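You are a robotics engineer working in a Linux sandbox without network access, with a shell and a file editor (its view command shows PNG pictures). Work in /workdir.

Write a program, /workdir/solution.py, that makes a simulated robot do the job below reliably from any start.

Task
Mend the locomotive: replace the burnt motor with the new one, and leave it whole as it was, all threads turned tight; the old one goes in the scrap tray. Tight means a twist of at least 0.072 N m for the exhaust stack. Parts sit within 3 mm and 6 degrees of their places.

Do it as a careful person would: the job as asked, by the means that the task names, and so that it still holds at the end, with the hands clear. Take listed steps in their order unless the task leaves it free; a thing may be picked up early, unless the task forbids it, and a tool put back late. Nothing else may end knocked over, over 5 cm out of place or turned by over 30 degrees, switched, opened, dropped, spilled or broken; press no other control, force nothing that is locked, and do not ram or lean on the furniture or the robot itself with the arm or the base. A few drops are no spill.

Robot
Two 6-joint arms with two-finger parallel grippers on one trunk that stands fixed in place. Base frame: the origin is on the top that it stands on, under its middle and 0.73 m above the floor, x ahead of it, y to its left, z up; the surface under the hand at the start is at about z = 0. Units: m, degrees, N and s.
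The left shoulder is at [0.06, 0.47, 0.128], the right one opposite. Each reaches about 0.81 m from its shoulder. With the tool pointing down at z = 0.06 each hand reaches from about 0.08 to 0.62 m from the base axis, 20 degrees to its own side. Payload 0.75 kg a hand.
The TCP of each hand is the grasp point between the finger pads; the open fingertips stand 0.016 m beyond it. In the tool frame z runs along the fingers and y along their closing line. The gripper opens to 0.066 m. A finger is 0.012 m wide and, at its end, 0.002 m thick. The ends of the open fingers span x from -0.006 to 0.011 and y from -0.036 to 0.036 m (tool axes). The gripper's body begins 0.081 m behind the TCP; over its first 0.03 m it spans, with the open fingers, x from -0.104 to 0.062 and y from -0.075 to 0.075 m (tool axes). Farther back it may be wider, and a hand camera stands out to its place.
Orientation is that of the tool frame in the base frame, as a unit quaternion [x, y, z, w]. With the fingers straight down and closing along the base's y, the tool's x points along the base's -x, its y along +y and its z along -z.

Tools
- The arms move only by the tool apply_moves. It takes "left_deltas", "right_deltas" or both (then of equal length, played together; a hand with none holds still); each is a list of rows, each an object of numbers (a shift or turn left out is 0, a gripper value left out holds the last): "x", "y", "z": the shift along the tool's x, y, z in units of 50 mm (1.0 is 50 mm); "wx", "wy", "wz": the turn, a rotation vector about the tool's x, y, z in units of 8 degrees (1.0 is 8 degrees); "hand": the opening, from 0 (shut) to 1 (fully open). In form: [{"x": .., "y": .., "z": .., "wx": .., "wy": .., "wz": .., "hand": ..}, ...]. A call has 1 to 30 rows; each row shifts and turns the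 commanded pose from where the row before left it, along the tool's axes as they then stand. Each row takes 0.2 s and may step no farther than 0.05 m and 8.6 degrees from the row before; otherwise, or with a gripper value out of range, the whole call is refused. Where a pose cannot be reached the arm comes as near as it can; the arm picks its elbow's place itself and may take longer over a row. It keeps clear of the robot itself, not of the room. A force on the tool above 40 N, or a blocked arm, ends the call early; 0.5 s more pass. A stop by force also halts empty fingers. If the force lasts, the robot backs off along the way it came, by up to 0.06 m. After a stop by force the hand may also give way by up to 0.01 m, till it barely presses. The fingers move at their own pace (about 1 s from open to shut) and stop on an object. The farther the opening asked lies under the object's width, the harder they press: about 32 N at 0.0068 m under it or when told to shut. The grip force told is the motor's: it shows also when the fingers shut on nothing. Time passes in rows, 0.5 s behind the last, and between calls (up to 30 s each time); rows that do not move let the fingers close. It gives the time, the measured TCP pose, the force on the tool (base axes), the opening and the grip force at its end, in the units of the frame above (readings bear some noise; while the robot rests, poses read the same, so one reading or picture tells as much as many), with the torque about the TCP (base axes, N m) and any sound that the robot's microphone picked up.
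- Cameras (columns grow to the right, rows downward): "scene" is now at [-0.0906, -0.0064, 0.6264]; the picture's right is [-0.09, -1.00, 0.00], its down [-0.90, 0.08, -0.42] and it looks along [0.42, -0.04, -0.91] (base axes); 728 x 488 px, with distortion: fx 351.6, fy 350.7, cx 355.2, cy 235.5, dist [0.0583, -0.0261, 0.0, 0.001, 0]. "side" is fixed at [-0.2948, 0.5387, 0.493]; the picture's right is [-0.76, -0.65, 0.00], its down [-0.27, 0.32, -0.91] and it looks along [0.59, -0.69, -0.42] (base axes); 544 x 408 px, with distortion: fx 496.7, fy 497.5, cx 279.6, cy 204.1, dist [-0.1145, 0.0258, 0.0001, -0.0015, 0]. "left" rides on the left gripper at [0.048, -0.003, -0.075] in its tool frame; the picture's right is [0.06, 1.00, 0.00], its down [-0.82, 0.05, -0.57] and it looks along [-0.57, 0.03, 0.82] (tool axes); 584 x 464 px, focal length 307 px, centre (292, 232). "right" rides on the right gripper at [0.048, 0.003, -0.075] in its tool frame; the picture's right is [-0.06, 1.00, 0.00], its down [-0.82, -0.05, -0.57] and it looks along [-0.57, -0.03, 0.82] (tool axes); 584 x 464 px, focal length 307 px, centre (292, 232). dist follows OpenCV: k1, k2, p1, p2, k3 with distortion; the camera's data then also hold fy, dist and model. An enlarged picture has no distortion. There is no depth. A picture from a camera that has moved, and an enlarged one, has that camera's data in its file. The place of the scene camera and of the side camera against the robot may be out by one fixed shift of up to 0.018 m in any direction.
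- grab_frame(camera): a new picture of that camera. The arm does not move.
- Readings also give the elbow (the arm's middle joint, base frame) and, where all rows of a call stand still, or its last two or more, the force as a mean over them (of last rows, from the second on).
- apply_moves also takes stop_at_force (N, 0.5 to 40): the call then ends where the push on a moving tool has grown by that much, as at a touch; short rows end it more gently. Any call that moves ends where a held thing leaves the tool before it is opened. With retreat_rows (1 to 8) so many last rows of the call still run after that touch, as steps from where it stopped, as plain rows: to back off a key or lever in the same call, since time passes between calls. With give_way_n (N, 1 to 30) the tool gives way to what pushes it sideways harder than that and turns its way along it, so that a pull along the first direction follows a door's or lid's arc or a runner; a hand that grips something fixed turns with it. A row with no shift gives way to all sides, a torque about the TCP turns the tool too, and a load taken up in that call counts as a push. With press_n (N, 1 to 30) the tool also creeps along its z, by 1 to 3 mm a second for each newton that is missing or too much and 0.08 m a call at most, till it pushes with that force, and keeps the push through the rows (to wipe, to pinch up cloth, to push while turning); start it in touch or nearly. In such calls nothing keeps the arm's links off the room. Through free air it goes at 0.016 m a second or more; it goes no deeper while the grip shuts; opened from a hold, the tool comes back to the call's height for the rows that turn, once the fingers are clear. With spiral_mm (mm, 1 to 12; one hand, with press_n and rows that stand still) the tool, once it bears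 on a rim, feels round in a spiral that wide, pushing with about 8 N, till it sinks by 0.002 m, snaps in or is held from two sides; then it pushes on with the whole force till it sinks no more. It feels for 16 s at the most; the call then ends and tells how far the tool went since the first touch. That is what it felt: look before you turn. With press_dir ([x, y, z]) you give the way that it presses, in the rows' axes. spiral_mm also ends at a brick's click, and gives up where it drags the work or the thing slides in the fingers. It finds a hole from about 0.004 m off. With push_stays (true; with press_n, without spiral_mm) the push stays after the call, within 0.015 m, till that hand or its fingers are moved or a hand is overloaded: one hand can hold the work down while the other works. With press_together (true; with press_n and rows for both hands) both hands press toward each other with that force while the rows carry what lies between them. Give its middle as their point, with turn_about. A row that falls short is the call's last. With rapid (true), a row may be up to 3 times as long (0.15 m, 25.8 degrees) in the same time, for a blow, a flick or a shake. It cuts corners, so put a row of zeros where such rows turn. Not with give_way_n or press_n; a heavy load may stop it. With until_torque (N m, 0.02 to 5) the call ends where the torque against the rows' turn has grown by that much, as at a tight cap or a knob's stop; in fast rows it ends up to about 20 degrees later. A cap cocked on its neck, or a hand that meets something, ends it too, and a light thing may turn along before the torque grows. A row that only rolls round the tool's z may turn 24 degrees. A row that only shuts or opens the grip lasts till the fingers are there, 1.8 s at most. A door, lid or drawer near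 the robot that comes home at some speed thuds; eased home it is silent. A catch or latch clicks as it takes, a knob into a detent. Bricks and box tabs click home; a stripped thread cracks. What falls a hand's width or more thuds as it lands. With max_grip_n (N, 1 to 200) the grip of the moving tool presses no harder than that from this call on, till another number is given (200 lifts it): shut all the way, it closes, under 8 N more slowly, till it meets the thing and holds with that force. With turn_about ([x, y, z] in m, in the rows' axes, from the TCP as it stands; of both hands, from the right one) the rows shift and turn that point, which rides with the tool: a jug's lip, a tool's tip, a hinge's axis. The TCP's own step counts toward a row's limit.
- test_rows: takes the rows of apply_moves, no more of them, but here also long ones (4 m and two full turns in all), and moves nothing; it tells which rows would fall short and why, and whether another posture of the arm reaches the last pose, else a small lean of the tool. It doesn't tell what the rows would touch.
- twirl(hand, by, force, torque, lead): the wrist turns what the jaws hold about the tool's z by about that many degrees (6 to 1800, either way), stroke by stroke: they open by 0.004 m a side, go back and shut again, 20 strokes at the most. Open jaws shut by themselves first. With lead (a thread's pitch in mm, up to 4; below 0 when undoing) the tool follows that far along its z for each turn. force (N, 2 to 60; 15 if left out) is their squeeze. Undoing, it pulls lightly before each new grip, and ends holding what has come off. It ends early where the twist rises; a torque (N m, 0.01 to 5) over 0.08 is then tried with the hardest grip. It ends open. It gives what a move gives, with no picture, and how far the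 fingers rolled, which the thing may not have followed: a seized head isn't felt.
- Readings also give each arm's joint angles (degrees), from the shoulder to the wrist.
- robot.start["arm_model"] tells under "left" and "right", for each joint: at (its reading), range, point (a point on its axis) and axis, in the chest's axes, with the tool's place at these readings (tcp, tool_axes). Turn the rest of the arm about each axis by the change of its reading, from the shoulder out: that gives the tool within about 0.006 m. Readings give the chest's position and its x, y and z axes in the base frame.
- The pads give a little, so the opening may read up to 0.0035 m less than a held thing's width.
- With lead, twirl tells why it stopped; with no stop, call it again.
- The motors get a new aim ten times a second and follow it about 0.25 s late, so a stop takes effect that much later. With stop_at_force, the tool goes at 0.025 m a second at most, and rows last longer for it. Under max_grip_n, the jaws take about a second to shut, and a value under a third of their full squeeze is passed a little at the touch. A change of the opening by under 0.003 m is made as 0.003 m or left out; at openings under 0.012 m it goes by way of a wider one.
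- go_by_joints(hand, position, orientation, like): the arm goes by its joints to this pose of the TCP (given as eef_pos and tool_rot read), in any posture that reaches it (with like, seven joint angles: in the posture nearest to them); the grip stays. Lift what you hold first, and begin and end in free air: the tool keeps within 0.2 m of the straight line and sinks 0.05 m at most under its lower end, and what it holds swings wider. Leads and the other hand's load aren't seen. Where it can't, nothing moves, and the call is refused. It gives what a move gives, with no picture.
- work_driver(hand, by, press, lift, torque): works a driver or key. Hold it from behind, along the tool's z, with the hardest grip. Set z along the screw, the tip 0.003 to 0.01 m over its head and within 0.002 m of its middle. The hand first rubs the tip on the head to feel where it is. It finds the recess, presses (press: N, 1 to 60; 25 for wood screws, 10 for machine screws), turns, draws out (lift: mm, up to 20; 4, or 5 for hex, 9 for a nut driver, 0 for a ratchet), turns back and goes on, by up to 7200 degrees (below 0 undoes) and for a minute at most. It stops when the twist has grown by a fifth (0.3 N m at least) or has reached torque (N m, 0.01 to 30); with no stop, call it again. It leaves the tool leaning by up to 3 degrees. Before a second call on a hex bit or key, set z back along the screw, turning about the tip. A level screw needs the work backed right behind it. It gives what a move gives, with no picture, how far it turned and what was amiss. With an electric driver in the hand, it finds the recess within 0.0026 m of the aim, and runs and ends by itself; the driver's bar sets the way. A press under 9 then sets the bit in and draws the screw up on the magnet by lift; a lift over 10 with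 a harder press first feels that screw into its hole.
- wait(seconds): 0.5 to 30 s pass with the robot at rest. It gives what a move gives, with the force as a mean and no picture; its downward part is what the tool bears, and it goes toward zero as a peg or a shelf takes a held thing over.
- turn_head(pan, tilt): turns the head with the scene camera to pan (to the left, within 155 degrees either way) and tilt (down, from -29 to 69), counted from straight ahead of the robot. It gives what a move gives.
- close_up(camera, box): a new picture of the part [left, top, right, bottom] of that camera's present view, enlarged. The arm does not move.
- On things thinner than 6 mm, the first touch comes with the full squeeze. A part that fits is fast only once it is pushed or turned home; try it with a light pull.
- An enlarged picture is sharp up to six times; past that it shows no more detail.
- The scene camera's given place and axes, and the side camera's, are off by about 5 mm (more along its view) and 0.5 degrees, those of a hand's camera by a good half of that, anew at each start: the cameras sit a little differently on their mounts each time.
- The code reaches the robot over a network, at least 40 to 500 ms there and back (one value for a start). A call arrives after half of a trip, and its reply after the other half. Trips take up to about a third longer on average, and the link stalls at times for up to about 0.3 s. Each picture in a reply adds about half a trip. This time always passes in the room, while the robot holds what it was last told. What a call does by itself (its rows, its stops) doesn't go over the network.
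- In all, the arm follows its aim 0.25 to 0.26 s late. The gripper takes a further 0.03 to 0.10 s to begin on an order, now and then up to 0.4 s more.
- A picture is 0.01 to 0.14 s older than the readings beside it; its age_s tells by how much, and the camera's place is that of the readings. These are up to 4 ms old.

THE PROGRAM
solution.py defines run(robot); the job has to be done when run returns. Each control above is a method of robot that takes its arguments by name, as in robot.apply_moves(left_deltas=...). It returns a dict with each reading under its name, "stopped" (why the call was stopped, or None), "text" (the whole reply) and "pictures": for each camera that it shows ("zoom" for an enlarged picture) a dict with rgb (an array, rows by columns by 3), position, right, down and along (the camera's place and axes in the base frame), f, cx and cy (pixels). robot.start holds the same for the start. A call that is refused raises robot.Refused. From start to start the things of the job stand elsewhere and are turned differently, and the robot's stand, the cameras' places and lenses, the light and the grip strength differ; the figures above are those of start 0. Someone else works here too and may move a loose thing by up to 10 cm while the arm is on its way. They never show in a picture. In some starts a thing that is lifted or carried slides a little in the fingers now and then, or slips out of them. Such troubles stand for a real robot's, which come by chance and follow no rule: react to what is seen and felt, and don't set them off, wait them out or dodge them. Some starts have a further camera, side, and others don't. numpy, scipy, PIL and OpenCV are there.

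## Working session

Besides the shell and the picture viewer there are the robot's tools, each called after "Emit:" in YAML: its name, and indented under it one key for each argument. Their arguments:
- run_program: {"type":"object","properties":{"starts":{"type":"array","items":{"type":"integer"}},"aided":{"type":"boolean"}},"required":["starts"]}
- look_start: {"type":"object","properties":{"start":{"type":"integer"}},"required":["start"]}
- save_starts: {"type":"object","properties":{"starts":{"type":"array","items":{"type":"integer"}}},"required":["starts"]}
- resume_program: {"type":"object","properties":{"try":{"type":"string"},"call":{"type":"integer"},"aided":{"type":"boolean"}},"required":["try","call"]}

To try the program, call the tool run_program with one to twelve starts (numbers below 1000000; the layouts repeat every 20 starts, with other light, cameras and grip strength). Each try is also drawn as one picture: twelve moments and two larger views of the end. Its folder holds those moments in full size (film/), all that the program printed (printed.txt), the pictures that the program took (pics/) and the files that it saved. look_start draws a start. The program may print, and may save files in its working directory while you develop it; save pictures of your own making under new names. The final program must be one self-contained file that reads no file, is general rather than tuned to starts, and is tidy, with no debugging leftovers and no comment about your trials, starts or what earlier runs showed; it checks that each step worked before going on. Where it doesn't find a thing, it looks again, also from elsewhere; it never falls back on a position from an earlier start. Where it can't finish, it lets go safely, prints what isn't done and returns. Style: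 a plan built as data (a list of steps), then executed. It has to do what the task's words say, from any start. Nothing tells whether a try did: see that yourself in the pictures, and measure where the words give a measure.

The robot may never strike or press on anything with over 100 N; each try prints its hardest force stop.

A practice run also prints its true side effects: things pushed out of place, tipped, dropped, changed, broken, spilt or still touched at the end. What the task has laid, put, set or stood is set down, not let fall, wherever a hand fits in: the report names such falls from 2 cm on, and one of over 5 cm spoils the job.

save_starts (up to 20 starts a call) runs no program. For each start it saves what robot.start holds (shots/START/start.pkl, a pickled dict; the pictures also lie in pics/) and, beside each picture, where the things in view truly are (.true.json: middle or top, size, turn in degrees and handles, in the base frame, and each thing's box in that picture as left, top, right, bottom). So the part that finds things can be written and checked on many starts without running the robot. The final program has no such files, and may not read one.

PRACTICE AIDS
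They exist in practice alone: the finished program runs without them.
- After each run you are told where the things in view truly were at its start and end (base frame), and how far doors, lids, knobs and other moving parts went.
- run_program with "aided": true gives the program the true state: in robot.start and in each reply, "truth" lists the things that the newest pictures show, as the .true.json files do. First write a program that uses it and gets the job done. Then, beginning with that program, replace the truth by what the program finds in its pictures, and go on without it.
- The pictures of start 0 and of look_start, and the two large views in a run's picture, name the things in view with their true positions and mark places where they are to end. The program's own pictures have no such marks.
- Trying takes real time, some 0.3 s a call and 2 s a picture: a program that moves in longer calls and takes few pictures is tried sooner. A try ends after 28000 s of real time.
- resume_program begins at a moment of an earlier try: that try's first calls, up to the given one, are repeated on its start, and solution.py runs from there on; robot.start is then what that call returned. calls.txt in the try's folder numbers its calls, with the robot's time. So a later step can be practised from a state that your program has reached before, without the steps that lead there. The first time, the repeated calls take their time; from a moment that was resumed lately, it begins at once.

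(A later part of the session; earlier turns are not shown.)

```bash
cd /workdir/runs; awk -F'[][]' '$2>=372 && $2<=425' 035_start1/log.txt | grep -v "settle\|choose" | cut -c1-200 | head -50; echo; grep -H "MOVED" 03[345]_start*/log.txt | cut -c1-160; echo; for f in 03[35]_start*/log.txt; do sed -n '/STEP 5/,/STEP 6/p' $f | grep -A2 -m1 "over_seat" | tr '\n' ' ' | sed 's/  */ /g' | cut -c1-220; echo; done
```

```text
[372]    L089 l bonnet s=0.90 c=0.91 v=1.6 d=[-0.   0.2  0.3  0.2 -0.1  0.3] T[ 296 -126   52]y-91t2
[372]    L090 l bonnet s=0.90 c=0.91 v=1.6 d=[-0.   0.2  0.3  0.2 -0.1  0.3] T[ 296 -126   52]y-91t2
[372]   offer right
[372]   find right locomotive
[374]    L091 l locomot s=0.00 c=0.00 v=0.0 BAD d=[ 0.  0.  0.  0.  0. -0.] T[162 -56  56]y-84t0
[375]    L092 s locomot s=0.14 c=0.77 v=1.0 BAD d=[182.  -62.6   0.2   0.   -0.1  89.6] T[162 -56  56]y-84t0
[375]   search right locomotive
[378]    L093 s locomot s=0.75 c=0.83 v=14.1 d=[154.8 -53.6  22.1   0.3   0.1 -84.4] T[162 -56  56]y-84t0
[380]    L094 l locomot s=0.64 c=0.96 v=2.4 d=[ 5.5 20.3 -4.6  1.3 -0.5  0.4] T[162 -56  56]y-84t0
[382]    L095 l locomot s=0.12 c=0.36 v=0.6 BAD d=[-5.1  1.5  0.9 -0.   0.1  0.3] T[162 -56  56]y-84t0
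[383]    L096 s locomot s=0.40 c=0.84 v=0.4 BAD d=[176.8 -56.    0.    0.    0.   90. ] T[162 -56  56]y-84t0
[383]   search right locomotive
[386]    L097 s locomot s=0.76 c=0.83 v=14.1 d=[154.8 -53.6  22.    0.3   0.1 -84.4] T[162 -56  56]y-84t0
[388]    L098 l locomot s=0.64 c=0.98 v=2.4 d=[ 5.  20.4 -3.9  1.3 -0.1  0.1] T[162 -56  56]y-84t0
[388] PRINT Trying to fit the bonnet: the locomotive was not found.
[388]   recover right
[389]   park right
[389]   spot [320. -80.   0.   0.   0. -90.]
[400]    lower None 50.4/2 48.0/2 47.0/3 43.8/1 43.7/4 43.2/5 43.2/7 43.2/8 43.2/12
[400]   release right
[403]   find right locomotive
[405]    L099 l locomot s=0.79 c=0.90 v=10.0 d=[ -1.   -9.2 -17.3   0.6   0.4   0. ] T[162 -56  56]y-84t0
[405]   confirm right battery pack
[407]    L100 l locomot s=0.81 c=0.89 v=6.8 d=[-0.1  0.  -0.7  0.2 -0.   0. ] T[162 -56  56]y-84t0
[407]    L101 l pack s=0.98 c=0.98 v=7.6 d=[ 0.5 -0.5 -0.1  0.3  0.1  0.1] T[163 -78  72]y-84t0
[407]   find right engine bonnet
[409]    L102 l bonnet s=0.90 c=0.54 v=2.1 d=[-1.1  0.6 -0.6  0.1  0.1 -0.1] T[314 -80  27]y-90t0
[409]   reach_for right engine bonnet
[411]    L103 l bonnet s=0.91 c=0.77 v=1.8 d=[ 0.4 -0.1  0.2  0.  -0.1 -0. ] T[314 -80  27]y-90t0
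[415]    shut 0.0554 21.0
[416]   lift right
[418]    L104 l bonnet s=0.90 c=0.91 v=1.7 d=[-0.6  0.1  0.  -0.  -0.  -0.1] T[313 -82  49]y-90t1
[418]    L105 l bonnet s=0.90 c=0.91 v=1.7 d=[-0.6  0.1  0.  -0.  -0.  -0.1] T[313 -82  49]y-90t1
[418]   offer right
[418]   find right locomotive
[420]    L106 l locomot s=0.98 c=1.00 v=0.4 d=[ 0.3 -0.2 -0.1  0.2 -0.   0. ] T[162 -56  56]y-84t0
[424]    L107 l bonnet s=0.91 c=0.88 v=1.6 d=[ 0.6 -0.1 -0.  -0.2  0.5  0.1] T[166 -85 113]y-84t1
[424]    L108 l bonnet s=0.91 c=0.88 v=1.6 d=[ 0.8 -0.1  0.2 -0.   0.3  0. ] T[166 -85 113]y-84t1
[424]    L109 l locomot s=1.00 c=1.00 v=0.2 d=[-0.2  0.   0.1  0.   0.   0. ] T[162 -56  56]y-84t0

033_start5/log.txt:[201] MOVED scrap tray [0.185, -0.319, 0.013] -62.0 -> [0.19, -0.317, 0.013] -62.0 0
033_start8/log.txt:[389] MOVED diesel locomotive [0.21, -0.011, 0.056] -11.0 -> [0.21, -0.015, 0.056] -13.0 0
035_start0/log.txt:[393] MOVED locomotive leaflet [0.469, -0.07, 0.133] -86.0 -> [0.443, 0.033, 0.133] -86.0 0
035_start3/log.txt:[223] MOVED scrap tray [0.362, -0.283, 0.013] -84.0 -> [0.363, -0.287, 0.013] -84.0 0
035_start5/log.txt:[43] MOVED locomotive leaflet [0.456, -0.075, 0.133] -79.0 -> [0.457, -0.067, 0.133] -81.0 0
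035_start6/log.txt:[619] MOVED diesel locomotive [0.223, -0.054, 0.056] -75.0 -> [0.221, -0.059, 0.057] -75.0 2
035_start6/log.txt:[621] MOVED diesel locomotive [0.221, -0.059, 0.057] -75.0 -> [0.223, -0.056, 0.056] -75.0 0
035_start8/log.txt:[339] MOVED scrap tray [0.215, -0.334, 0.013] -83.0 -> [0.221, -0.332, 0.013] -83.0 0

[164] over_seat 0.0 [-0. -0.2 0. -0.1 -0. -0.1] [166] L036 l locomot s=0.80 c=0.63 v=0.20 d=[-0.6 0.1 -0.2 0.1 0.3 0.1] T[162 -56 56]y-85t0 [166] over_seat 8.7 [ 1.4 -0.4 8.7 -0.3 -0.7 -0.2] 

[166] over_seat 0.0 [-0. -0.1 0. -0. -0. -0.1] [167] TEXT apply_moves ['heard: pop'] [168] L037 l locomot s=0.79 c=0.62 v=0.19 d=[-0.2 0. -0.2 0.1 -0.1 0.1] T[333 -83 56]y-127t0 

[167] over_seat 0.0 [-0. -0.2 0. 0.1 -0. 0.2] [168] TEXT apply_moves ['heard: pop'] [169] L036 l locomot s=0.84 c=0.63 v=0.19 d=[ 0. 0.2 0. 0. -0.2 -0.2] T[332 -21 56]y-103t0 

[186] over_seat 0.0 [-0. 0.3 0. 0.2 -0. 0.1] [188] L037 l locomot s=0.86 c=0.63 v=0.20 d=[-0.2 -0.2 0. -0.1 0.1 -0.1] T[404 -96 56]y-56t0 [188] over_seat 10.5 [ 1.1 1.3 10.5 0.5 0. 0.2] 

[173] over_seat 0.0 [-0. 0.2 0. 0.1 -0. 0.2] [175] L038 l locomot s=0.77 c=0.64 v=0.21 d=[ 0.1 -0.1 -0. 0.2 -0.1 0.2] T[219 -1 56]y-155t0 [175] over_seat 8.6 [ 0.4 0.2 8.6 0.2 -0.1 0. ] 

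[155] over_seat 0.0 [-0. 0. 0. 0.2 -0. 0.2] [156] TEXT apply_moves ['heard: pop'] [157] L036 l locomot s=0.87 c=0.67 v=0.20 d=[-0.1 0.6 -0.3 -0. 0. -0.1] T[293 -56 56]y-73t0 

[167] over_seat 0.0 [-0. 0.1 0. 0.2 -0. 0.1] [169] L037 l locomot s=0.87 c=0.63 v=0.18 d=[ 0.4 0.3 -0. -0.1 -0. -0.2] T[182 -68 56]y-71t0 [169] over_seat 8.6 [-1.3 0.8 8.6 0.1 -0.2 0.3] 

[155] over_seat 0.0 [ 0. -0.2 0. 0. 0. -0. ] [156] TEXT apply_moves ['heard: pop'] [157] L036 l locomot s=0.86 c=0.69 v=0.20 d=[ 0.3 -0.1 -0.2 -0. -0. 0. ] T[159 -75 56]y-79t0 

[163] over_seat 0.0 [ 0. 0.1 0. -0.3 0. 0. ] [164] TEXT apply_moves ['heard: pop'] [165] L037 l locomot s=0.84 c=0.63 v=0.18 d=[ 0.6 -0.2 -0.1 -0.1 -0.2 -0. ] T[225 -55 56]y-74t0 

[156] over_seat 0.0 [-0. -0.3 0. -0.2 -0. -0.1] [157] TEXT apply_moves ['heard: pop'] [158] L035 l locomot s=0.86 c=0.66 v=0.20 d=[ 0. -0.2 0.1 -0.1 -0. -0. ] T[222 -57 56]y-120t0 

[167] over_seat 0.0 [-0. 0.1 0. -0.2 -0. -0. ] [168] TEXT apply_moves ['heard: pop'] [169] L036 l locomot s=0.80 c=0.64 v=0.22 d=[ 0.6 -0.1 0. -0.1 0. 0.1] T[210 -10 56]y-11t0 

[156] over_seat 0.0 [ 0. 0.2 0. 0. 0. -0.2] [158] L036 l locomot s=0.82 c=0.70 v=0.17 d=[ 0. 0.3 0. 0. -0. 0.1] T[190 -86 56]y-99t0 [158] over_seat 11.5 [-0.6 0.5 11.5 0. 0.2 -0.4] 

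[169] over_seat 0.0 [-0. 0.1 0. 0.1 -0. 0.3] [171] L037 l locomot s=0.80 c=0.55 v=2.7 d=[-0.8 0.4 0. -0.2 -0.1 -0.1] T[219 -35 56]y-68t0 [171] over_seat 6.2 [ 0.9 -0.3 6.2 -0.2 -0.3 0.3] 

[167] over_seat 0.0 [ 0. -0.1 0. 0.1 0. -0. ] [168] TEXT apply_moves ['heard: pop'] [169] INJECTED motor clip [168.6 -77.6 46.7 -0. -0.3 -84.4] w 0.0439 

[173] over_seat 0.0 [-0. -0.3 0. 0. -0. 0. ] [174] TEXT apply_moves ['heard: pop'] [175] L037 l locomot s=0.83 c=0.60 v=2.9 d=[ 0.1 -0. -0.2 0. -0.2 0.1] T[334 -83 56]y-128t0 

[202] over_seat 0.0 [-0. -0.3 0. -0.5 -0. -0.3] [203] TEXT apply_moves ['heard: pop'] [204] L040 l locomot s=0.86 c=0.66 v=2.8 d=[ 0.3 -0.3 0.2 -0.2 -0.4 0. ] T[332 -21 56]y-104t0 

[158] over_seat 0.0 [-0. 1. 0. 0.1 -0. 0.1] [159] TEXT apply_moves ['heard: pop'] [160] L037 l locomot s=0.86 c=0.63 v=2.4 d=[ 0.1 0.6 0.1 -0.1 -0. 0.2] T[183 -67 56]y-70t0 

[191] over_seat 0.0 [ 0. -0.5 0. -0.1 0. 0.3] [193] L042 l locomot s=0.83 c=0.66 v=2.5 d=[-0.1 -0.2 0.2 -0.2 -0.2 0. ] T[248 -38 56]y-115t0 [193] over_seat 8.6 [-0.8 0.2 8.6 -0. -0.2 0.1] 

[244] over_seat 0.0 [-0. 0.5 0. 0.2 -0. 0.1] [246] L044 l locomot s=0.83 c=0.71 v=2.8 d=[-0. 0.4 0.2 -0.2 0.2 0.1] T[243 -87 56]y-43t0 [246] over_seat 7.0 [ 0.3 -0.7 7. -0.1 -0.1 -0.1] 

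[272] over_seat 0.0 [ 0. 0.2 0. -0.2 0. 0. ] [274] L047 l locomot s=0.84 c=0.69 v=2.5 d=[-0.2 -0.1 -0. 0. -0.1 0.1] T[160 -76 56]y-80t0 [274] over_seat 10.5 [-0.5 0.8 10.5 -0.1 -0.2 -0. ] 

[156] over_seat 0.0 [-0. 0.3 0. 0.1 -0. 0. ] [157] TEXT apply_moves ['heard: pop'] [158] L037 l locomot s=0.84 c=0.64 v=2.5 d=[-0.2 0.3 -0.1 -0. -0.2 -0.1] T[223 -54 56]y-74t0 

[177] over_seat 0.0 [ 0. -0.4 0. -0. 0. 0.1] [178] TEXT apply_moves ['heard: pop'] [179] L037 l locomot s=0.84 c=0.66 v=2.6 d=[ 0.6 -0.4 -0. -0.2 0. 0.2] T[221 -57 56]y-119t0 

[168] over_seat 0.0 [ 0. 0.1 0. -0.2 0. 0.1] [170] L036 l locomot s=0.81 c=0.65 v=2.9 d=[ 0.5 0.2 0.1 -0. 0. 0.1] T[210 -10 56]y-11t0 [170] over_seat 9.4 [-0.5 0.7 9.4 -0.2 0.3 -0. ] 

[159] over_seat 0.0 [ 0. 0.1 0. 0.3 0. -0.1] [161] L036 l locomot s=0.84 c=0.71 v=2.3 d=[ 0.2 -0.1 0. -0.1 -0.1 0.2] T[189 -86 56]y-99t0 [161] over_seat 10.8 [ 0.2 0.7 10.8 0.4 -0.1 -0.2] 
```

```bash
cd /workdir/runs; awk '$1>=33 && $1<=45' 035_start5/trace.txt | cut -c1-230; awk -F'[][]' '$2>=33 && $2<=48' 035_start5/log.txt | cut -c1-200; echo; awk '$1>=617 && $1<=622' 035_start6/trace.txt | cut -c1-250;  n=$(sed -n '/STEP 5/,/STEP 6/p' 035_start6/log.txt | grep -m1 over_seat | tr -d '[]' | awk '{print $1}'); awk -v n=$n '$1>=n-1 && $1<=n+3' 035_start6/trace.txt | cut -c1-250
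```

```text
34 apply 30 l 71.8 [304.3 -66.2  72. ] F [-4.0, 7.9, -1.4] T [-0.08, -0.09, 0.01] w 0.027 19.3 q [ 65.3  58.7  23.9   0.5  96.1 -29. ] aim [ 65.1  56.7  33.2   1.   88.1 -29.2] new motor T[306 -69  55]y89t1
35 apply 6 l 73.6 [304.  -64.8  30.7] F [-6.0, 12.8, -3.1] T [-0.23, -0.09, 0.01] w 0.027 18.8 q [ 65.3  57.8  33.6   0.7  87.9 -29.4] aim [ 65.1  56.7  33.2   1.   88.1 -29.2] new motor T[305 -67  14]y89t1
36 apply 4 l 75.0 [305.  -64.6  28.5] F [-8.0, 18.1, -2.1] T [-0.27, -0.13, 0.05] w 0.027 19.4 q [ 65.2  58.4  32.9   0.4  88.3 -29.1] aim [ 65.1  57.5  33.2   1.   88.1 -29.2] new motor T[306 -67  12]y89t1
37 apply 4 l 76.4 [305.1 -64.5  28.3] F [-3.2, 5.7, 1.3] T [0.12, 0.02, 0.03] w 0.027 19.6 q [ 65.2  58.4  32.9   0.4  88.3 -29.2] aim [ 65.1  57.7  33.2   1.   88.1 -29.2] new motor T[307 -67  11]y89t1
38 apply 4 l 77.8 [305.2 -64.7  28. ] F [-7.8, 15.8, 1.2] T [-0.15, -0.07, 0.02] w 0.027 18.9 q [ 65.2  58.7  32.3   0.4  88.7 -29.2] aim [ 65.1  57.9  33.2   1.   88.1 -29.2] new motor T[307 -67  11]y89t1
39 apply 4 l 79.2 [305.6 -64.9  27.5] F [5.7, -13.9, 11.3] T [0.38, 0.19, 0.04] w 0.027 18.9 q [ 65.2  58.6  32.6   0.4  88.4 -29.2] aim [ 65.1  58.1  33.2   1.   88.1 -29.2] new motor T[307 -67  11]y89t0
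40 apply 1 l 80.0 [306.2 -64.7  29.7] F [-7.8, 15.8, -0.9] T [-0.27, -0.05, 0.0] w 0.027 19.4 q [ 65.2  58.9  31.6   0.2  89.3 -29.2] aim [ 65.1  57.8  32.4   0.8  88.5 -29.5]  
41 apply 1 l 80.9 [306.2 -64.7  29.6] F [0.7, -1.0, 1.8] T [0.22, 0.13, 0.0] w 0.04 0.1 q [ 65.2  58.9  31.5   0.2  89.3 -29.5] aim [ 65.1  57.8  32.4   0.8  88.5 -29.5]  
42 apply 9 l 83.4 [308.1 -65.6  67.3] F [-4.7, 10.1, -0.6] T [-0.21, -0.12, -0.03] w 0.04 0.1 q [ 65.2  62.3  17.8   0.   99.6 -29.9] aim [ 65.1  59.5  22.4   0.6  97.  -29.9]  
43 apply 23 l 88.8 [281.3 394.8 263.9] F [2.6, -1.2, 2.1] T [-0.04, 0.05, 0.01] w 0.066 0.1 q [ 18.1 -24.8 107.5   0.7  95.   -3.3] aim [ 17.6 -25.2 107.5   0.8  95.1  -3.8]  
45 apply 16 r 93.2 [ 167.9 -100.7  172.2] F [-0.9, -2.0, -3.1] T [0.2, 0.02, -0.03] w 0.066 0.1 q [ 73.9   6.5  92.6  -0.4  82.2 -26.2] aim [ 73.6   5.3  92.3   0.   82.6 -26.6]  
[33]    L013 l motor s=0.92 c=0.60 v=4.4 d=[ 0.7 -0.1 -0.2 -0.2  0.   0.3] T[205 228  45]y-90t1
[33]    L014 l motor s=0.92 c=0.60 v=4.4 d=[ 0.7 -0.1 -0.2 -0.2  0.   0.4] T[205 228  45]y-90t1
[33]   park left
[33]   spot [305. -65.   0.   0.   0.  90.]
[39]    lower None 27.2/1 26.9/1 26.4/12
[39]   release left
[42] === STEP 2 unscrew the exhaust stack sim 83.4 real 158 pics 12
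[42] WILL DROP after 233
[43] MOVED locomotive leaflet [0.456, -0.075, 0.133] -79.0 -> [0.457, -0.067, 0.133] -81.0 0
[44]    L015 l fingers s=1.00 c=1.00 v=1.4 d=[-0.8  2.3  2.4 -0.1 -0.  -0.1] 
[44]   find right locomotive
[46]    L016 l locomot s=0.96 c=0.90 v=3.5 d=[ 9.2  0.9 -4.6  0.6 -1.4 -3.7] T[158 -75  56]y-80t0
[48]    L017 l locomot s=0.97 c=0.85 v=4.2 d=[ 1.3 -0.7  0.1  0.5 -1.5 -0.2] T[158 -75  56]y-80t0
[48]    calib 0.15 [160.5 -74.2   0.    0.    0.  -83.8] [ 0.  -0.  -0.1  0.9 -0.9 -0.  -0.  -0.1  0.   0. ] [ 48.4   1.5 -78.  -35.2  -0.1  93.4]

617 apply 1 r 1514.7 [226.8 -78.5  69.6] F [-3.0, -6.7, -1.1] T [0.21, -0.06, -0.07] w 0.057 0.0 q [ 64.8  19.   95.3   4.8  66.5 -41.3] aim [ 64.9  18.9  96.    4.5  66.1 -41.3]  
618 apply 2 r 1516.1 [227.3 -78.6  69.5] F [-1.4, -2.3, 3.9] T [-0.12, 0.0, -0.02] w 0.044 26.6 q [ 64.8  19.1  95.2   4.9  66.5 -41.4] aim [ 64.9  18.9  96.    4.5  66.1 -41.3]  
619 apply 8 r 1518.3 [225.1 -83.1  71.6] F [-0.3, 2.1, -10.1] T [-0.37, 0.1, -0.02] w 0.044 27.1 q [ 64.8  18.9  95.1   4.8  68.2 -41.4] aim [ 64.9  16.9  95.2   4.7  67.9 -41.6] motor clip T[227 -80  55]y-75t2
621 apply 6 r 1521.9 [226.5 -80.4  69.7] F [1.4, 2.7, 0.8] T [-0.22, 0.08, -0.03] w 0.044 26.5 q [ 64.7  18.9  95.4   5.   66.8 -41.5] aim [ 64.9  17.7  96.2   4.7  66.1 -41.6] motor clip T[228 -77  53]y-75t0
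622 wait 0 r 1523.5 [226.5 -80.4  69.7] F [1.4, 3.1, 0.9] T [-0.21, 0.12, -0.04] w 0.044 27.1 q [ 64.7  18.9  95.4   5.   66.7 -41.5] aim [ 64.9  17.7  96.2   4.7  66.1 -41.6]  
155 apply 1 r 337.9 [227.  -77.1  71.4] F [-0.5, -1.2, -1.1] T [0.16, -0.14, 0.02] w 0.0566 0.1 q [ 65.   19.   95.    4.4  66.5 -41.3] aim [ 64.9  18.3  95.4   5.2  66.4 -41.7]  
156 apply 2 r 339.6 [227.1 -76.9  71.4] F [-1.0, -0.8, 0.7] T [0.19, -0.24, -0.01] w 0.044 27.4 q [ 65.   19.   95.    4.6  66.5 -41.6] aim [ 64.9  18.3  95.4   5.2  66.4 -41.7]  
157 apply 8 r 341.9 [227.7 -75.5  80.4] F [2.6, 4.6, -0.6] T [0.04, -0.04, -0.02] w 0.044 26.8 q [ 65.   18.6  93.7   4.7  68.2 -41.7] aim [ 65.   17.6  94.1   5.3  68.2 -41.8] motor clip T[230 -74  62]y-74t0
159 apply 8 r 345.8 [227.2 -74.2  98.6] F [2.0, 4.7, 0.5] T [-0.23, 0.05, 0.0] w 0.044 26.9 q [ 65.   17.7  91.3   4.8  71.7 -41.6] aim [ 64.9  16.7  91.7   5.3  71.5 -42. ] motor clip T[230 -73  80]y-74t0
```

```bash
cd /workdir/dev; cat lv.py; python lv.py 035_start1 91 94 95 106 109 110; awk '$1>=388 && $1<=394' ../runs/035_start0/trace.txt | cut -c1-200; for f in ../runs/03[35]_start*/log.txt; do sed -n '/STEP 10/,/STEP 11/p' $f | grep -A12 -m1 "offer" | grep "locomot " | awk '{print $5,$7}' | tr '\n' ' '; echo; done
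```

```text
"""view logged fits: lv.py run n n n"""
from bun import *
import sys
ims=[]
for n in sys.argv[2:]:
    v=undump(glob.glob(f'/workdir/runs/{sys.argv[1]}*/L{int(n):03d}.pkl')[0]); d=v.d; m=Shape(*d['shape'])
    im=ov(v,[(m,d['fit'][0])],1.1 if v.size[0]<600 else 0.9,0.7); cv2.putText(im,f"{n} {d['name_']} {d['fit'][1]:.2f} {d['fit'][2]:.2f}",(5,20),0,0.6,(255,255,255),2); ims.append(im)
grid(ims,min(3,len(ims)))
388 apply 4 r 1133.6 [ 448.5 -392.3   35. ] F [-5.9, 0.7, 8.8] T [-0.05, -0.36, 0.02] w 0.0442 32.2 q [  7.6  18.7 103.6   8.6  61.   62.8] aim [  7.4  19.6 104.3   8.3  60.2  62.9] motor clip T[ 447 
389 apply 4 r 1135.2 [ 448.8 -392.1   34.9] F [-2.4, 0.1, 14.8] T [-0.08, -0.06, 0.07] w 0.0442 32.3 q [  7.5  18.7 103.7   8.6  60.9  62.7] aim [  7.4  19.9 104.3   8.3  60.2  62.9] motor clip T[ 447
390 apply 1 r 1136.1 [ 449.1 -392.2   35. ] F [5.0, 1.0, 3.2] T [-0.08, -0.21, 0.04] w 0.0442 31.5 q [  7.5  18.7 103.6   8.8  60.9  62.6] aim [  7.3  17.8 104.4   8.4  60.2  62.4]  
391 apply 1 r 1137.3 [ 448.4 -392.9   33.7] F [5.3, -0.1, -0.8] T [0.02, 0.16, -0.03] w 0.0571 0.1 q [  7.5  18.7 103.9   8.6  60.7  62.7] aim [  7.3  17.8 104.4   8.4  60.2  62.4]  
392 apply 9 r 1139.9 [ 447.6 -391.8   65. ] F [5.6, 0.9, -0.4] T [-0.04, 0.19, 0.01] w 0.0571 0.1 q [  7.6  16.  101.3   8.3  66.4  63.1] aim [  7.3  15.  101.8   8.1  65.7  62.8]  
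393 apply 30 r 1146.8 [229.5 -71.6 184.5] F [-2.9, -6.9, -2.8] T [-0.02, -0.02, -0.02] w 0.066 0.2 q [ 63.8  15.4  78.1   6.8  87.8 -50.5] aim [ 63.7  14.2  79.1   7.   86.9 -50.7]  
394 apply 2 r 1148.0 [229.6 -71.5 184.6] F [1.8, 3.2, 1.4] T [-0.07, 0.04, -0.01] w 0.066 0.1 q [ 63.8  15.5  78.    6.8  87.8 -50.5] aim [ 63.7  14.2  79.1   7.   86.9 -50.7]  
s=0.86 v=0.04 s=1.00 v=0.01 s=1.00 v=0.04 
s=0.71 v=0.16 s=0.96 v=0.01 s=0.79 v=0.04 
s=0.86 v=0.15 s=0.91 v=0.01 s=0.93 v=0.04 
s=0.82 v=0.17 s=1.00 v=0.01 s=0.91 v=0.02 
s=0.75 v=0.14 s=0.46 v=0.00 s=0.78 v=0.14 
s=0.83 v=0.19 s=1.00 v=0.01 s=1.00 v=0.04 

s=0.79 v=0.09 s=0.90 v=0.01 s=0.98 v=0.04 
s=0.82 v=0.16 s=0.97 v=0.01 s=0.98 v=0.04 


s=0.89 v=0.13 s=0.97 v=0.01 s=0.99 v=0.04 
s=0.87 v=3.2 s=0.00 v=0.0 s=0.98 v=0.8 
s=0.00 v=0.0 s=0.14 v=1.0 s=0.75 v=14.1 s=0.64 v=2.4 s=0.12 v=0.6 s=0.40 v=0.4 s=0.76 v=14.1 s=0.64 v=2.4 
s=0.65 v=2.8 s=0.92 v=0.2 s=0.81 v=0.9 
s=0.85 v=3.0 s=0.89 v=0.3 s=0.85 v=0.9 
s=0.82 v=9.6 
s=0.81 v=3.2 s=0.14 v=0.2 s=1.00 v=0.9 


s=0.84 v=2.6 s=1.00 v=0.3 s=0.99 v=0.9 
s=0.75 v=5.4 s=1.00 v=0.4 s=0.99 v=0.9 

s=0.85 v=2.3 s=1.00 v=0.3 s=1.00 v=0.9 
```

View /workdir/pics/v.png

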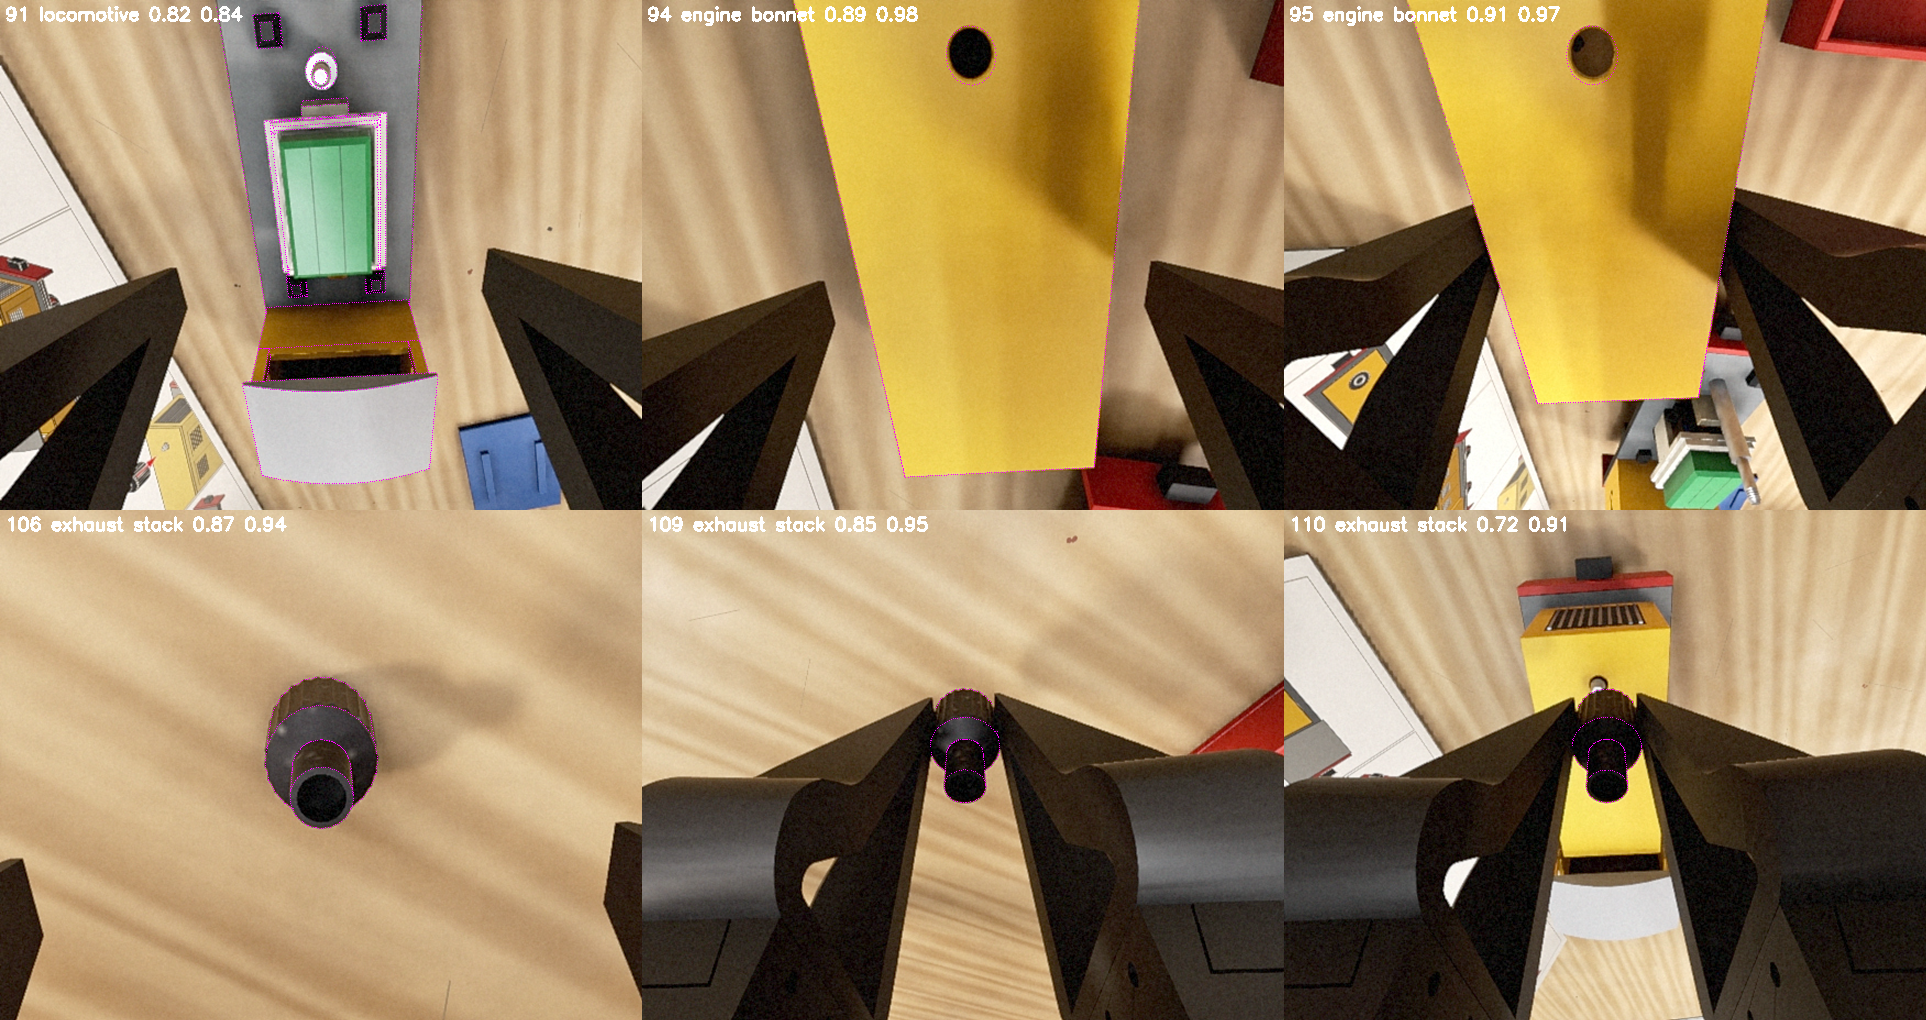

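```bash
cd /workdir/dev; sed -i 's#{sys.argv\[1\]}\*/L#{sys.argv[1]}/L#' lv.py; python lv.py 035_start1 91 94 95 106 109 92; awk '$1>=372 && $1<=381' ../runs/035_start1/trace.txt | cut -c1-200; awk '$1>=418 && $1<=420' ../runs/035_start1/trace.txt | cut -c1-200
```

```text
373 apply 27 r 787.3 [  72.1 -139.1  221.4] F [-0.5, 0.5, -0.7] T [0.01, -0.05, -0.01] w 0.0554 21.7 q [88.8 -4.4 96.5 -1.5 89.3 -3.4] aim [87.6 -2.8 96.6 -0.2 89.3 -5.2] engine bonnet T[  68 -136  20
376 apply 27 r 795.6 [ 275.2 -406.2  259.9] F [0.6, 0.2, 0.9] T [0.01, 0.25, 0.0] w 0.0554 21.1 q [ 14.8 -23.9 107.5   1.9  98.3   0.7] aim [ 17.6 -22.  107.3  -0.1  97.9   2.7] engine bonnet T[ 274 -
379 apply 27 r 807.1 [256.1 -78.1 198.5] F [-1.6, -2.0, -3.4] T [0.17, -0.15, -0.03] w 0.0554 21.1 q [ 63.6  17.   72.8  -0.4  92.1 -28.9] aim [ 63.5  18.5  72.5  -0.2  92.  -29.2] engine bonnet T[254
381 apply 17 r 813.0 [  78.3 -139.8  237.9] F [-0.3, 1.2, 0.1] T [0.02, 0.04, 0.02] w 0.0554 21.5 q [87.5 -4.5 93.4 -1.1 92.6 -5.5] aim [85.9 -3.  93.6 -0.1 92.4 -7.2] engine bonnet T[  74 -136  224]y
419 apply 30 r 894.6 [  73.8 -140.4  223.5] F [-0.4, 0.9, 0.2] T [-0.06, -0.07, -0.03] w 0.0554 20.6 q [88.6 -4.7 96.4 -1.6 89.6 -3.8] aim [87.7 -2.7 96.5 -0.5 89.2 -5. ] engine bonnet T[  69 -137  20
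```

View /workdir/pics/v.png

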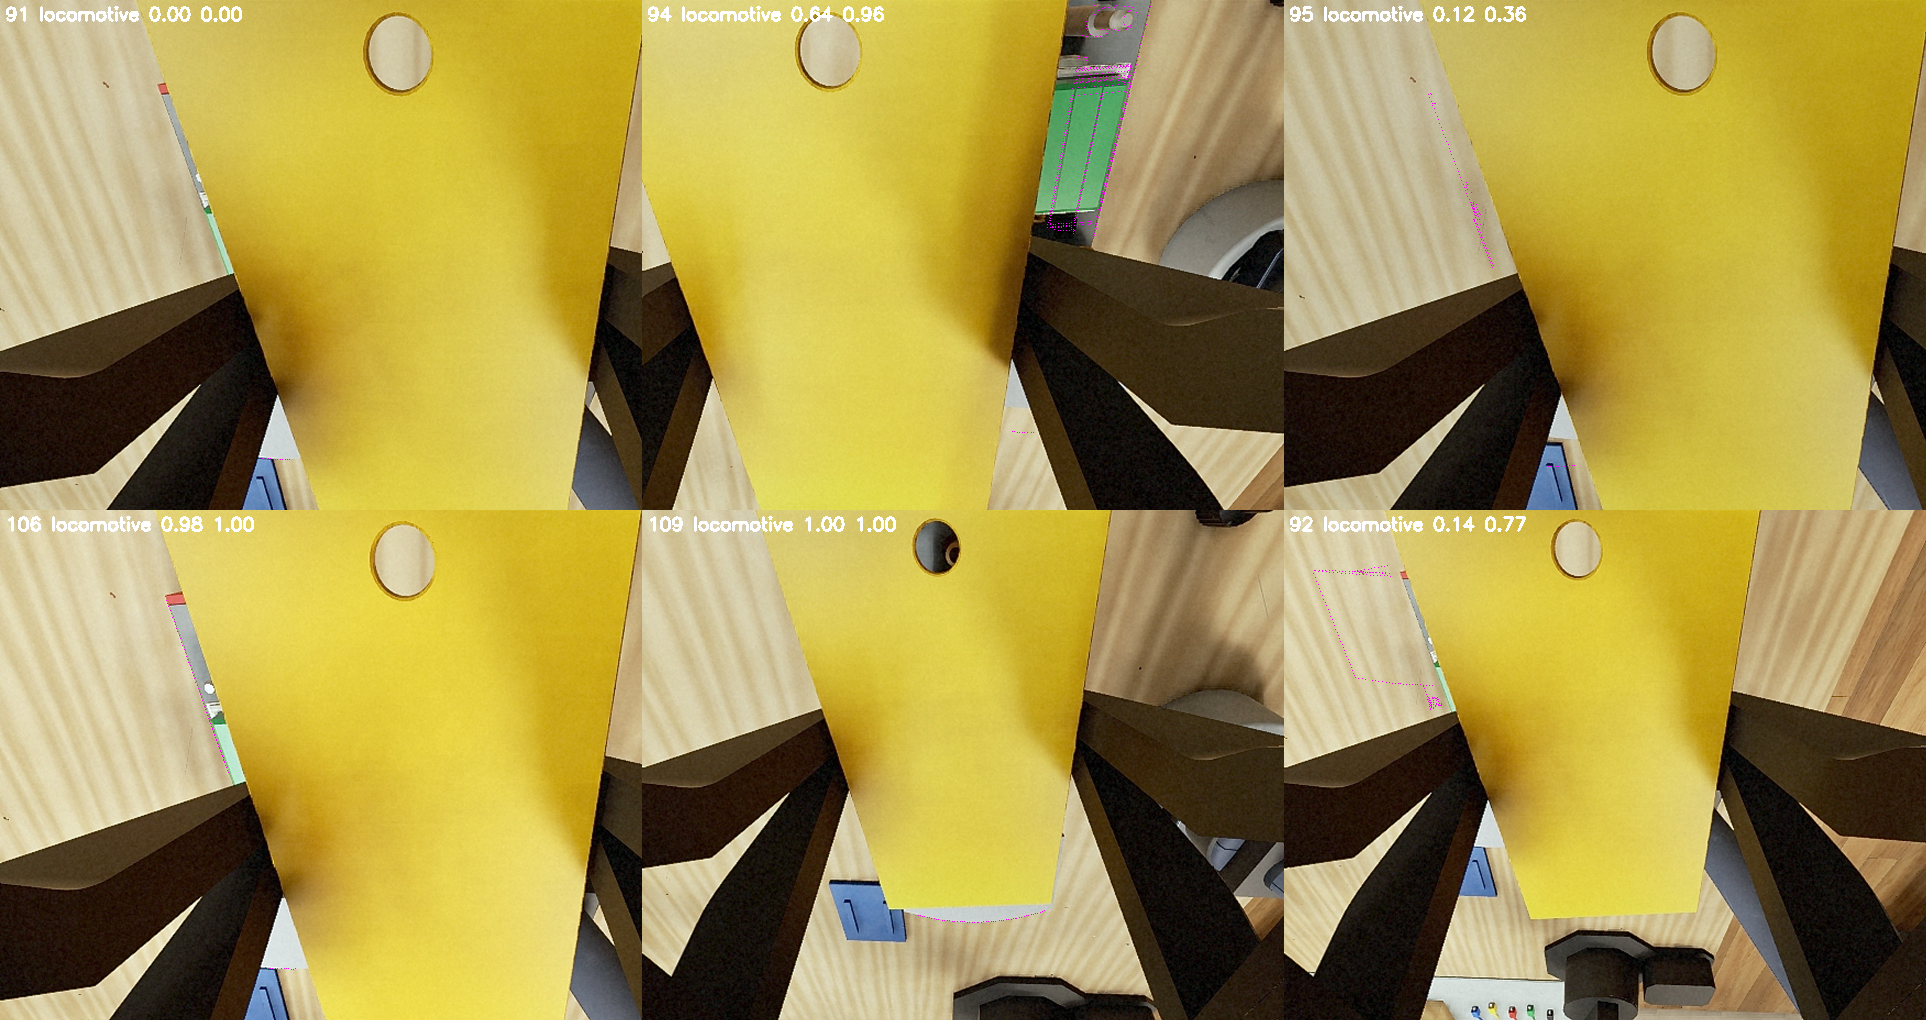

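```bash
cd /workdir/runs; awk -F'[][]' '$2>=500 && $2<=533' 035_start9/log.txt | cut -c1-200; awk '$1>=513 && $1<=531' 035_start9/trace.txt | cut -c1-260; for f in 03[35]_start*/log.txt; do sed -n '/STEP 11/,$p' $f | grep -B2 "over_seat" | head -3 | cut -c1-120 | tr '\n' ' ' | sed 's/  */ /g'; echo; done
```

```text
[501]   confirm right engine bonnet
[503]    L112 l locomot s=0.96 c=0.87 v=1.8 d=[-0.5  0.3 -0.1  0.   0.1  0.1] T[189 -87  56]y-99t0
[503]    L113 l bonnet s=0.96 c=0.77 v=1.8 d=[ 0.2 -0.   0.1  0.1  0.  -0.3] T[ 185 -113   65]y-99t0
[503] === STEP 11 screw the exhaust stack on tight sim 1337.8 real 2726 pics 92
[503]   choose exhaust stack right w 19 pt [ 5. -0.  9.] tool down [ 0.04 -0.02  1.  ] part down [ 0.04  0.02 -1.  ] rest [-0. -0. -1.] usual
[503]   find right exhaust stack
[505]    L114 l stack s=0.88 c=0.84 v=3.3 d=[-0.4  0.9  0.5 -0.2 -0.2  0.5] T[ 121 -263   18]y-135t0
[505]   choose exhaust stack right w 19 pt [ 5. -0.  9.] tool down [-0. -0.  1.] part down [-0.  0. -1.] rest [-0. -0. -1.] usual
[505]   reach_for right exhaust stack
[507]    L115 l stack s=0.82 c=0.90 v=3.4 d=[ 0.6 -0.6  0.3 -0.  -0.2 -0. ] T[ 121 -263   18]y-135t0
[509]    settle 1 [ 0.5  0.2  0.2 -0.2  0.   0.1]
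[510]    shut 0.0184 29.1
[511]   lift right
[513]    L116 l stack s=0.78 c=0.97 v=3.1 d=[-0.9  0.1 -0.2  0.1  0.  -0. ] T[ 122 -264   49]y-135t1
[513]    L117 l stack s=0.81 c=0.97 v=3.0 d=[-1.   0.1 -0.3  0.1  0.  -0. ] T[ 122 -264   49]y-135t1
[513]   offer right
[516]    L118 l stack s=0.77 c=0.90 v=3.2 d=[-0.2 -0.  -0.5 -0.1 -0.2 -0. ] T[ 177 -154  139]y66t0
[516]    L119 l stack s=0.76 c=0.90 v=3.2 d=[-0.2 -0.  -0.5 -0.1 -0.3  0. ] T[ 177 -154  139]y66t0
[516]    L120 l locomot s=0.94 c=0.65 v=3.7 d=[ 0.  -0.4  0.3  0.2  0.1 -0.2] T[189 -87  56]y-99t0
[518]    L121 l stack s=0.72 c=0.92 v=3.2 d=[ 0.1  0.  -0.   0.  -0.2  0. ] T[ 179 -153  120]y66t1
[518]    L122 l stack s=0.72 c=0.92 v=3.2 d=[ 0.1  0.  -0.   0.  -0.2  0. ] T[ 179 -153  120]y66t1
[518]    L123 l locomot s=0.93 c=0.66 v=3.6 d=[ 0.5  0.3 -0.1  0.2  0.1 -0. ] T[189 -87  56]y-99t0
[522]    settle 4 [-0.6  0.5  0.7 -0.   0.4 -0.3]
[527]    lower None 119.4/4 118.4/5 118.3/12 118.3/12
[527]    over_seat 5.0 [ 1.6 -0.9  5.  -0.2 -0.4  0.2]
[527]   release right
[530] TEXT apply_moves ['heard: thud']
[530]   confirm right exhaust stack
[532]    L124 l locomot s=0.95 c=0.84 v=3.3 d=[-0.1 -0.  -0.   0.1  0.1  0.1] T[189 -87  56]y-99t0
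[532]    L125 l stack s=0.13 c=0.06 v=2.2 BAD d=[-0.5  0.2  0.   0.2  0.4  0. ] T[ 145 -291   10]y-34t90
[532] PRINT Trying to screw the exhaust stack on tight: the exhaust stack does not show at its place.
[532]   recover right
514 apply 30 r 1371.5 [ 175.6 -157.5  141.6] F [-3.3, -7.0, -3.1] T [0.07, -0.1, -0.01] w 0.0184 29.1 q [ 68.3  -2.3 109.5   2.4  73.1  -9.1] aim [ 68.3  -0.6 109.7   2.6  73.4  -9.3] exhaust stack T[ 177 -153  139]y66t1
515 apply 3 r 1373.0 [ 175.4 -158.   141.9] F [-0.4, -1.6, -2.4] T [0.28, -0.05, -0.03] w 0.0184 29.0 q [ 68.4  -2.2 109.4   2.1  73.4  -8.8] aim [ 68.3  -0.6 109.7   2.6  73.4  -9.3] exhaust stack T[ 177 -154  139]y66t0
517 apply 8 r 1377.6 [ 177.6 -157.8  122.5] F [-0.3, 0.9, -0.1] T [0.11, 0.02, -0.04] w 0.0184 29.0 q [ 68.6  -1.6 112.6   1.5  68.4  -8.7] aim [ 68.5  -0.2 113.2   2.2  68.4  -8.8] exhaust stack T[ 179 -153  120]y66t1
519 apply 1 r 1381.1 [ 177.5 -157.8  122.5] F [1.1, 2.6, 0.5] T [0.1, 0.02, -0.01] w 0.0184 29.1 q [ 68.6  -1.6 112.6   1.5  68.4  -8.7] aim [ 68.5  -0.4 113.4   2.2  68.4  -8.8] exhaust stack T[ 178 -153  120]y66t1
520 apply 1 r 1382.1 [ 177.2 -157.8  122.5] F [3.0, 4.9, 0.3] T [0.01, 0.02, 0.03] w 0.0184 29.3 q [ 68.6  -1.6 112.6   1.5  68.4  -8.6] aim [ 68.5  -0.6 113.6   2.2  68.4  -8.8] exhaust stack T[ 178 -153  120]y66t1
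521 apply 1 r 1383.2 [ 176.8 -158.3  122.1] F [3.6, 6.8, -0.2] T [0.17, -0.02, 0.0] w 0.0184 28.9 q [ 68.6  -1.6 112.7   1.5  68.4  -8.6] aim [ 68.5  -0.8 113.7   2.2  68.4  -8.8] exhaust stack T[ 178 -154  120]y66t1
522 apply 1 r 1384.3 [ 176.6 -158.5  122. ] F [3.2, 6.5, 0.8] T [0.11, -0.02, 0.02] w 0.0184 28.6 q [ 68.6  -1.7 112.8   1.5  68.4  -8.6] aim [ 68.4  -0.9 113.8   2.2  68.4  -8.8] exhaust stack T[ 178 -154  120]y66t1
523 apply 4 r 1385.9 [ 175.9 -160.4  120.2] F [-0.6, -0.2, 2.9] T [-0.01, 0.04, 0.0] w 0.0184 28.8 q [ 68.6  -1.7 113.1   1.5  68.4  -8.3] aim [ 68.4   0.6 113.8   2.2  68.4  -8.8] exhaust stack T[ 177 -156  118]y66t1
524 apply 4 r 1387.6 [ 175.8 -160.7  119.3] F [0.2, 1.1, 4.0] T [-0.18, 0.1, -0.03] w 0.0184 28.7 q [ 68.6  -1.6 113.2   1.5  68.4  -8.4] aim [ 68.4   0.9 113.8   2.2  68.4  -8.8] exhaust stack T[ 177 -156  117]y66t1
525 apply 4 r 1389.3 [ 175.8 -160.7  118.3] F [-2.3, -4.5, 6.0] T [0.25, -0.23, 0.0] w 0.0184 29.1 q [ 68.5  -1.4 113.2   1.6  68.4  -8.6] aim [ 68.4   1.3 113.8   2.2  68.4  -8.8] exhaust stack T[ 177 -156  116]y66t1
526 apply 4 r 1391.0 [ 175.9 -160.7  118.2] F [-1.4, -1.9, 13.4] T [-0.15, -0.02, 0.02] w 0.0184 29.1 q [ 68.5  -1.4 113.2   1.7  68.4  -8.6] aim [ 68.4   1.6 113.8   2.2  68.4  -8.8] exhaust stack T[ 177 -156  116]y66t0
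527 apply 4 r 1392.7 [ 175.9 -160.6  118.2] F [-3.2, -7.7, 12.3] T [0.2, -0.16, 0.01] w 0.0184 29.0 q [ 68.5  -1.4 113.2   1.7  68.4  -8.6] aim [ 68.4   2.  113.8   2.2  68.4  -8.8] exhaust stack T[ 177 -156  116]y66t1
528 apply 1 r 1393.7 [ 176.  -160.5  118.3] F [-0.1, -1.4, 0.5] T [0.15, -0.19, -0.01] w 0.0184 29.0 q [ 68.5  -1.4 113.1   1.7  68.4  -8.7] aim [ 68.5   0.2 113.6   2.4  68.5  -9. ]  
529 apply 1 r 1395.0 [ 175.8 -160.4  118.3] F [0.5, 0.9, 0.6] T [-0.02, 0.09, 0.0] w 0.0313 0.1 q [ 68.6  -1.4 113.1   1.7  68.4  -8.6] aim [ 68.5   0.2 113.6   2.4  68.5  -9. ]  
530 apply 9 r 1397.7 [ 174.4 -160.5  150.5] F [1.8, 4.6, 2.0] T [-0.22, 0.14, 0.04] w 0.0313 0.1 q [ 68.7  -3.2 108.8   1.7  74.9  -8.5] aim [ 68.5  -1.8 109.3   2.4  74.8  -8.9]  
531 apply 8 r 1400.2 [ 183.2 -120.6  179.4] F [0.6, 2.0, 2.0] T [-0.28, -0.02, 0.01] w 0.0661 0.0 q [69.7  3.1 95.6  1.8 81.8 -7.4] aim [69.6  4.5 96.   2.4 81.7 -7.7]  
[400] settle 3 [-0. 0.5 -0.9 0.2 -0. -0.3] [409] lower None 125.4/-0 123.0/-0 122.8/1 120.8/1 118.8/2 118.8/4 118.8/7 118.8/11 [409] over_seat 3.6 [ 0.2 -0.4 3.6 -0.2 -0.4 0.2] 
[379] settle 7 [-0.3 0.4 1.1 -0.2 0.2 -0. ] [388] lower None 123.7/2 123.7/-0 123.5/3 120.8/0 118.3/0 118.3/5 118.3/6 118.2/8 [388] over_seat 3.0 [-0.6 -0.1 3. -0.1 -0.3 0. ] 
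[382] settle 5 [-0.4 -0.6 -1.1 -0.2 -0.3 0. ] [393] lower None 124.1/3 122.1/2 121.9/-0 119.9/0 118.9/1 118.9/6 118.9/5 117.1/8 117.0/7 117.0/9 [393] over_seat 3.1 [ 1.1 0.2 3.1 -0.1 -0.4 -0. ] 
[422] settle 1 [-0.2 -0.1 0.4 -0.1 0.2 0. ] [430] lower None 123.3/3 123.3/-1 123.0/2 121.5/4 118.8/-2 118.8/1 118.7/10 [430] over_seat 3.3 [-0.3 -0.2 3.3 0.1 -0.2 0.2] 
[412] settle 7 [ 0.4 -0.9 -1.7 0.1 -0. -0.2] [424] lower None 123.4/-1 123.2/2 122.7/-1 121.2/0 119.1/-1 117.9/1 116.2/2 114.7/5 114.6/2 114.6/7 114.6/9 [424] over_seat 2.9 [ 0.2 -0.9 2.9 0.4 -0.3 0.1] 
[391] settle 7 [ 0.5 0.7 1.8 -0.3 0.3 -0. ] [399] lower None 122.0/1 121.6/2 120.7/-0 120.3/3 118.2/1 118.2/3 118.1/9 [399] over_seat 3.7 [-0.3 -0.6 3.7 -0.1 -0.3 0. ] 

[378] settle 2 [ 0.6 0.3 0.5 0.2 -0.1 -0.1] [387] lower None 122.3/0 122.3/-1 119.5/-2 119.0/0 116.6/-2 116.6/3 116.6/4 116.5/9 [387] over_seat 3.3 [ 0. -0.1 3.3 -0.1 -0.3 0.1] 
[373] settle 3 [-0.5 -0. -1.3 0.2 -0.1 0.1] [382] lower None 125.8/2 125.4/1 123.9/-0 123.5/3 120.2/1 119.1/3 119.0/7 119.0/10 [382] over_seat 3.6 [ 0.6 -0. 3.6 -0.2 -0.1 -0.1] 


[357] settle 1 [-0.1 0. 0. -0.1 0. -0.1] [365] lower None 123.7/1 123.6/2 121.9/2 120.7/2 117.4/1 117.4/4 117.3/12 [365] over_seat 3.4 [-0.4 0.8 3.4 0.1 -0.3 -0.1] 
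[528] settle 4 [-0.6 -0.3 0.1 -0.1 0.2 0.3] [533] lower None 119.1/0 118.3/7 118.2/4 118.2/10 [533] over_seat 3.7 [ 0.7 -1.2 3.7 -0.4 -0.4 -0.3] 
[462] settle 1 [-0.4 0.1 -0.6 -0.2 -0.1 -0.3] [469] lower None 121.3/1 121.0/3 119.3/2 117.7/7 117.7/8 117.6/10 [469] over_seat 3.3 [-1.2 -0.6 3.3 -0.3 -0. 0.4] 
[545] settle 4 [ 0.4 0.2 -0.8 -0.1 0.4 0. ] [553] lower None 126.2/1 123.3/-0 122.8/2 118.2/-2 118.2/2 118.3/3 118.2/5 [553] over_seat 3.1 [-0.9 -0.9 3.1 -0.2 -0.9 -0.2] 
[472] settle 3 [-0.1 0.3 0.4 -0.2 0.4 -0.3] [480] lower None 122.2/-1 121.3/0 118.4/-2 117.3/1 117.2/8 117.2/3 117.2/8 [480] over_seat 3.0 [-1. 0.5 3. -0.3 -0.6 0.3] 
[479] settle 2 [ 0. -0.1 1.6 0.1 0.2 0. ] [487] lower None 124.0/2 121.6/0 121.6/2 121.6/6 119.3/6 119.3/8 119.3/11 [487] over_seat 3.4 [-0.8 -0.3 3.4 -0.2 -0.5 -0.1] 
[511] settle 7 [-0.6 0.4 -1.5 -0.2 0. -0.4] [518] lower None 122.2/-0 121.0/2 117.7/0 116.6/2 116.5/8 116.6/9 [518] over_seat 2.9 [-0.1 -0.4 2.9 -0.2 -0.6 0.2] 


[710] settle 0 [-0.1 0.2 0.7 -0.3 0.3 -0.4] [716] lower None 121.3/2 118.8/1 117.4/4 117.4/5 117.3/10 [716] over_seat 3.3 [-0.4 -0.5 3.3 -0.4 -0.2 0.2] 


[522] settle 4 [-0.6 0.5 0.7 -0. 0.4 -0.3] [527] lower None 119.4/4 118.4/5 118.3/12 118.3/12 [527] over_seat 5.0 [ 1.6 -0.9 5. -0.2 -0.4 0.2] 
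```

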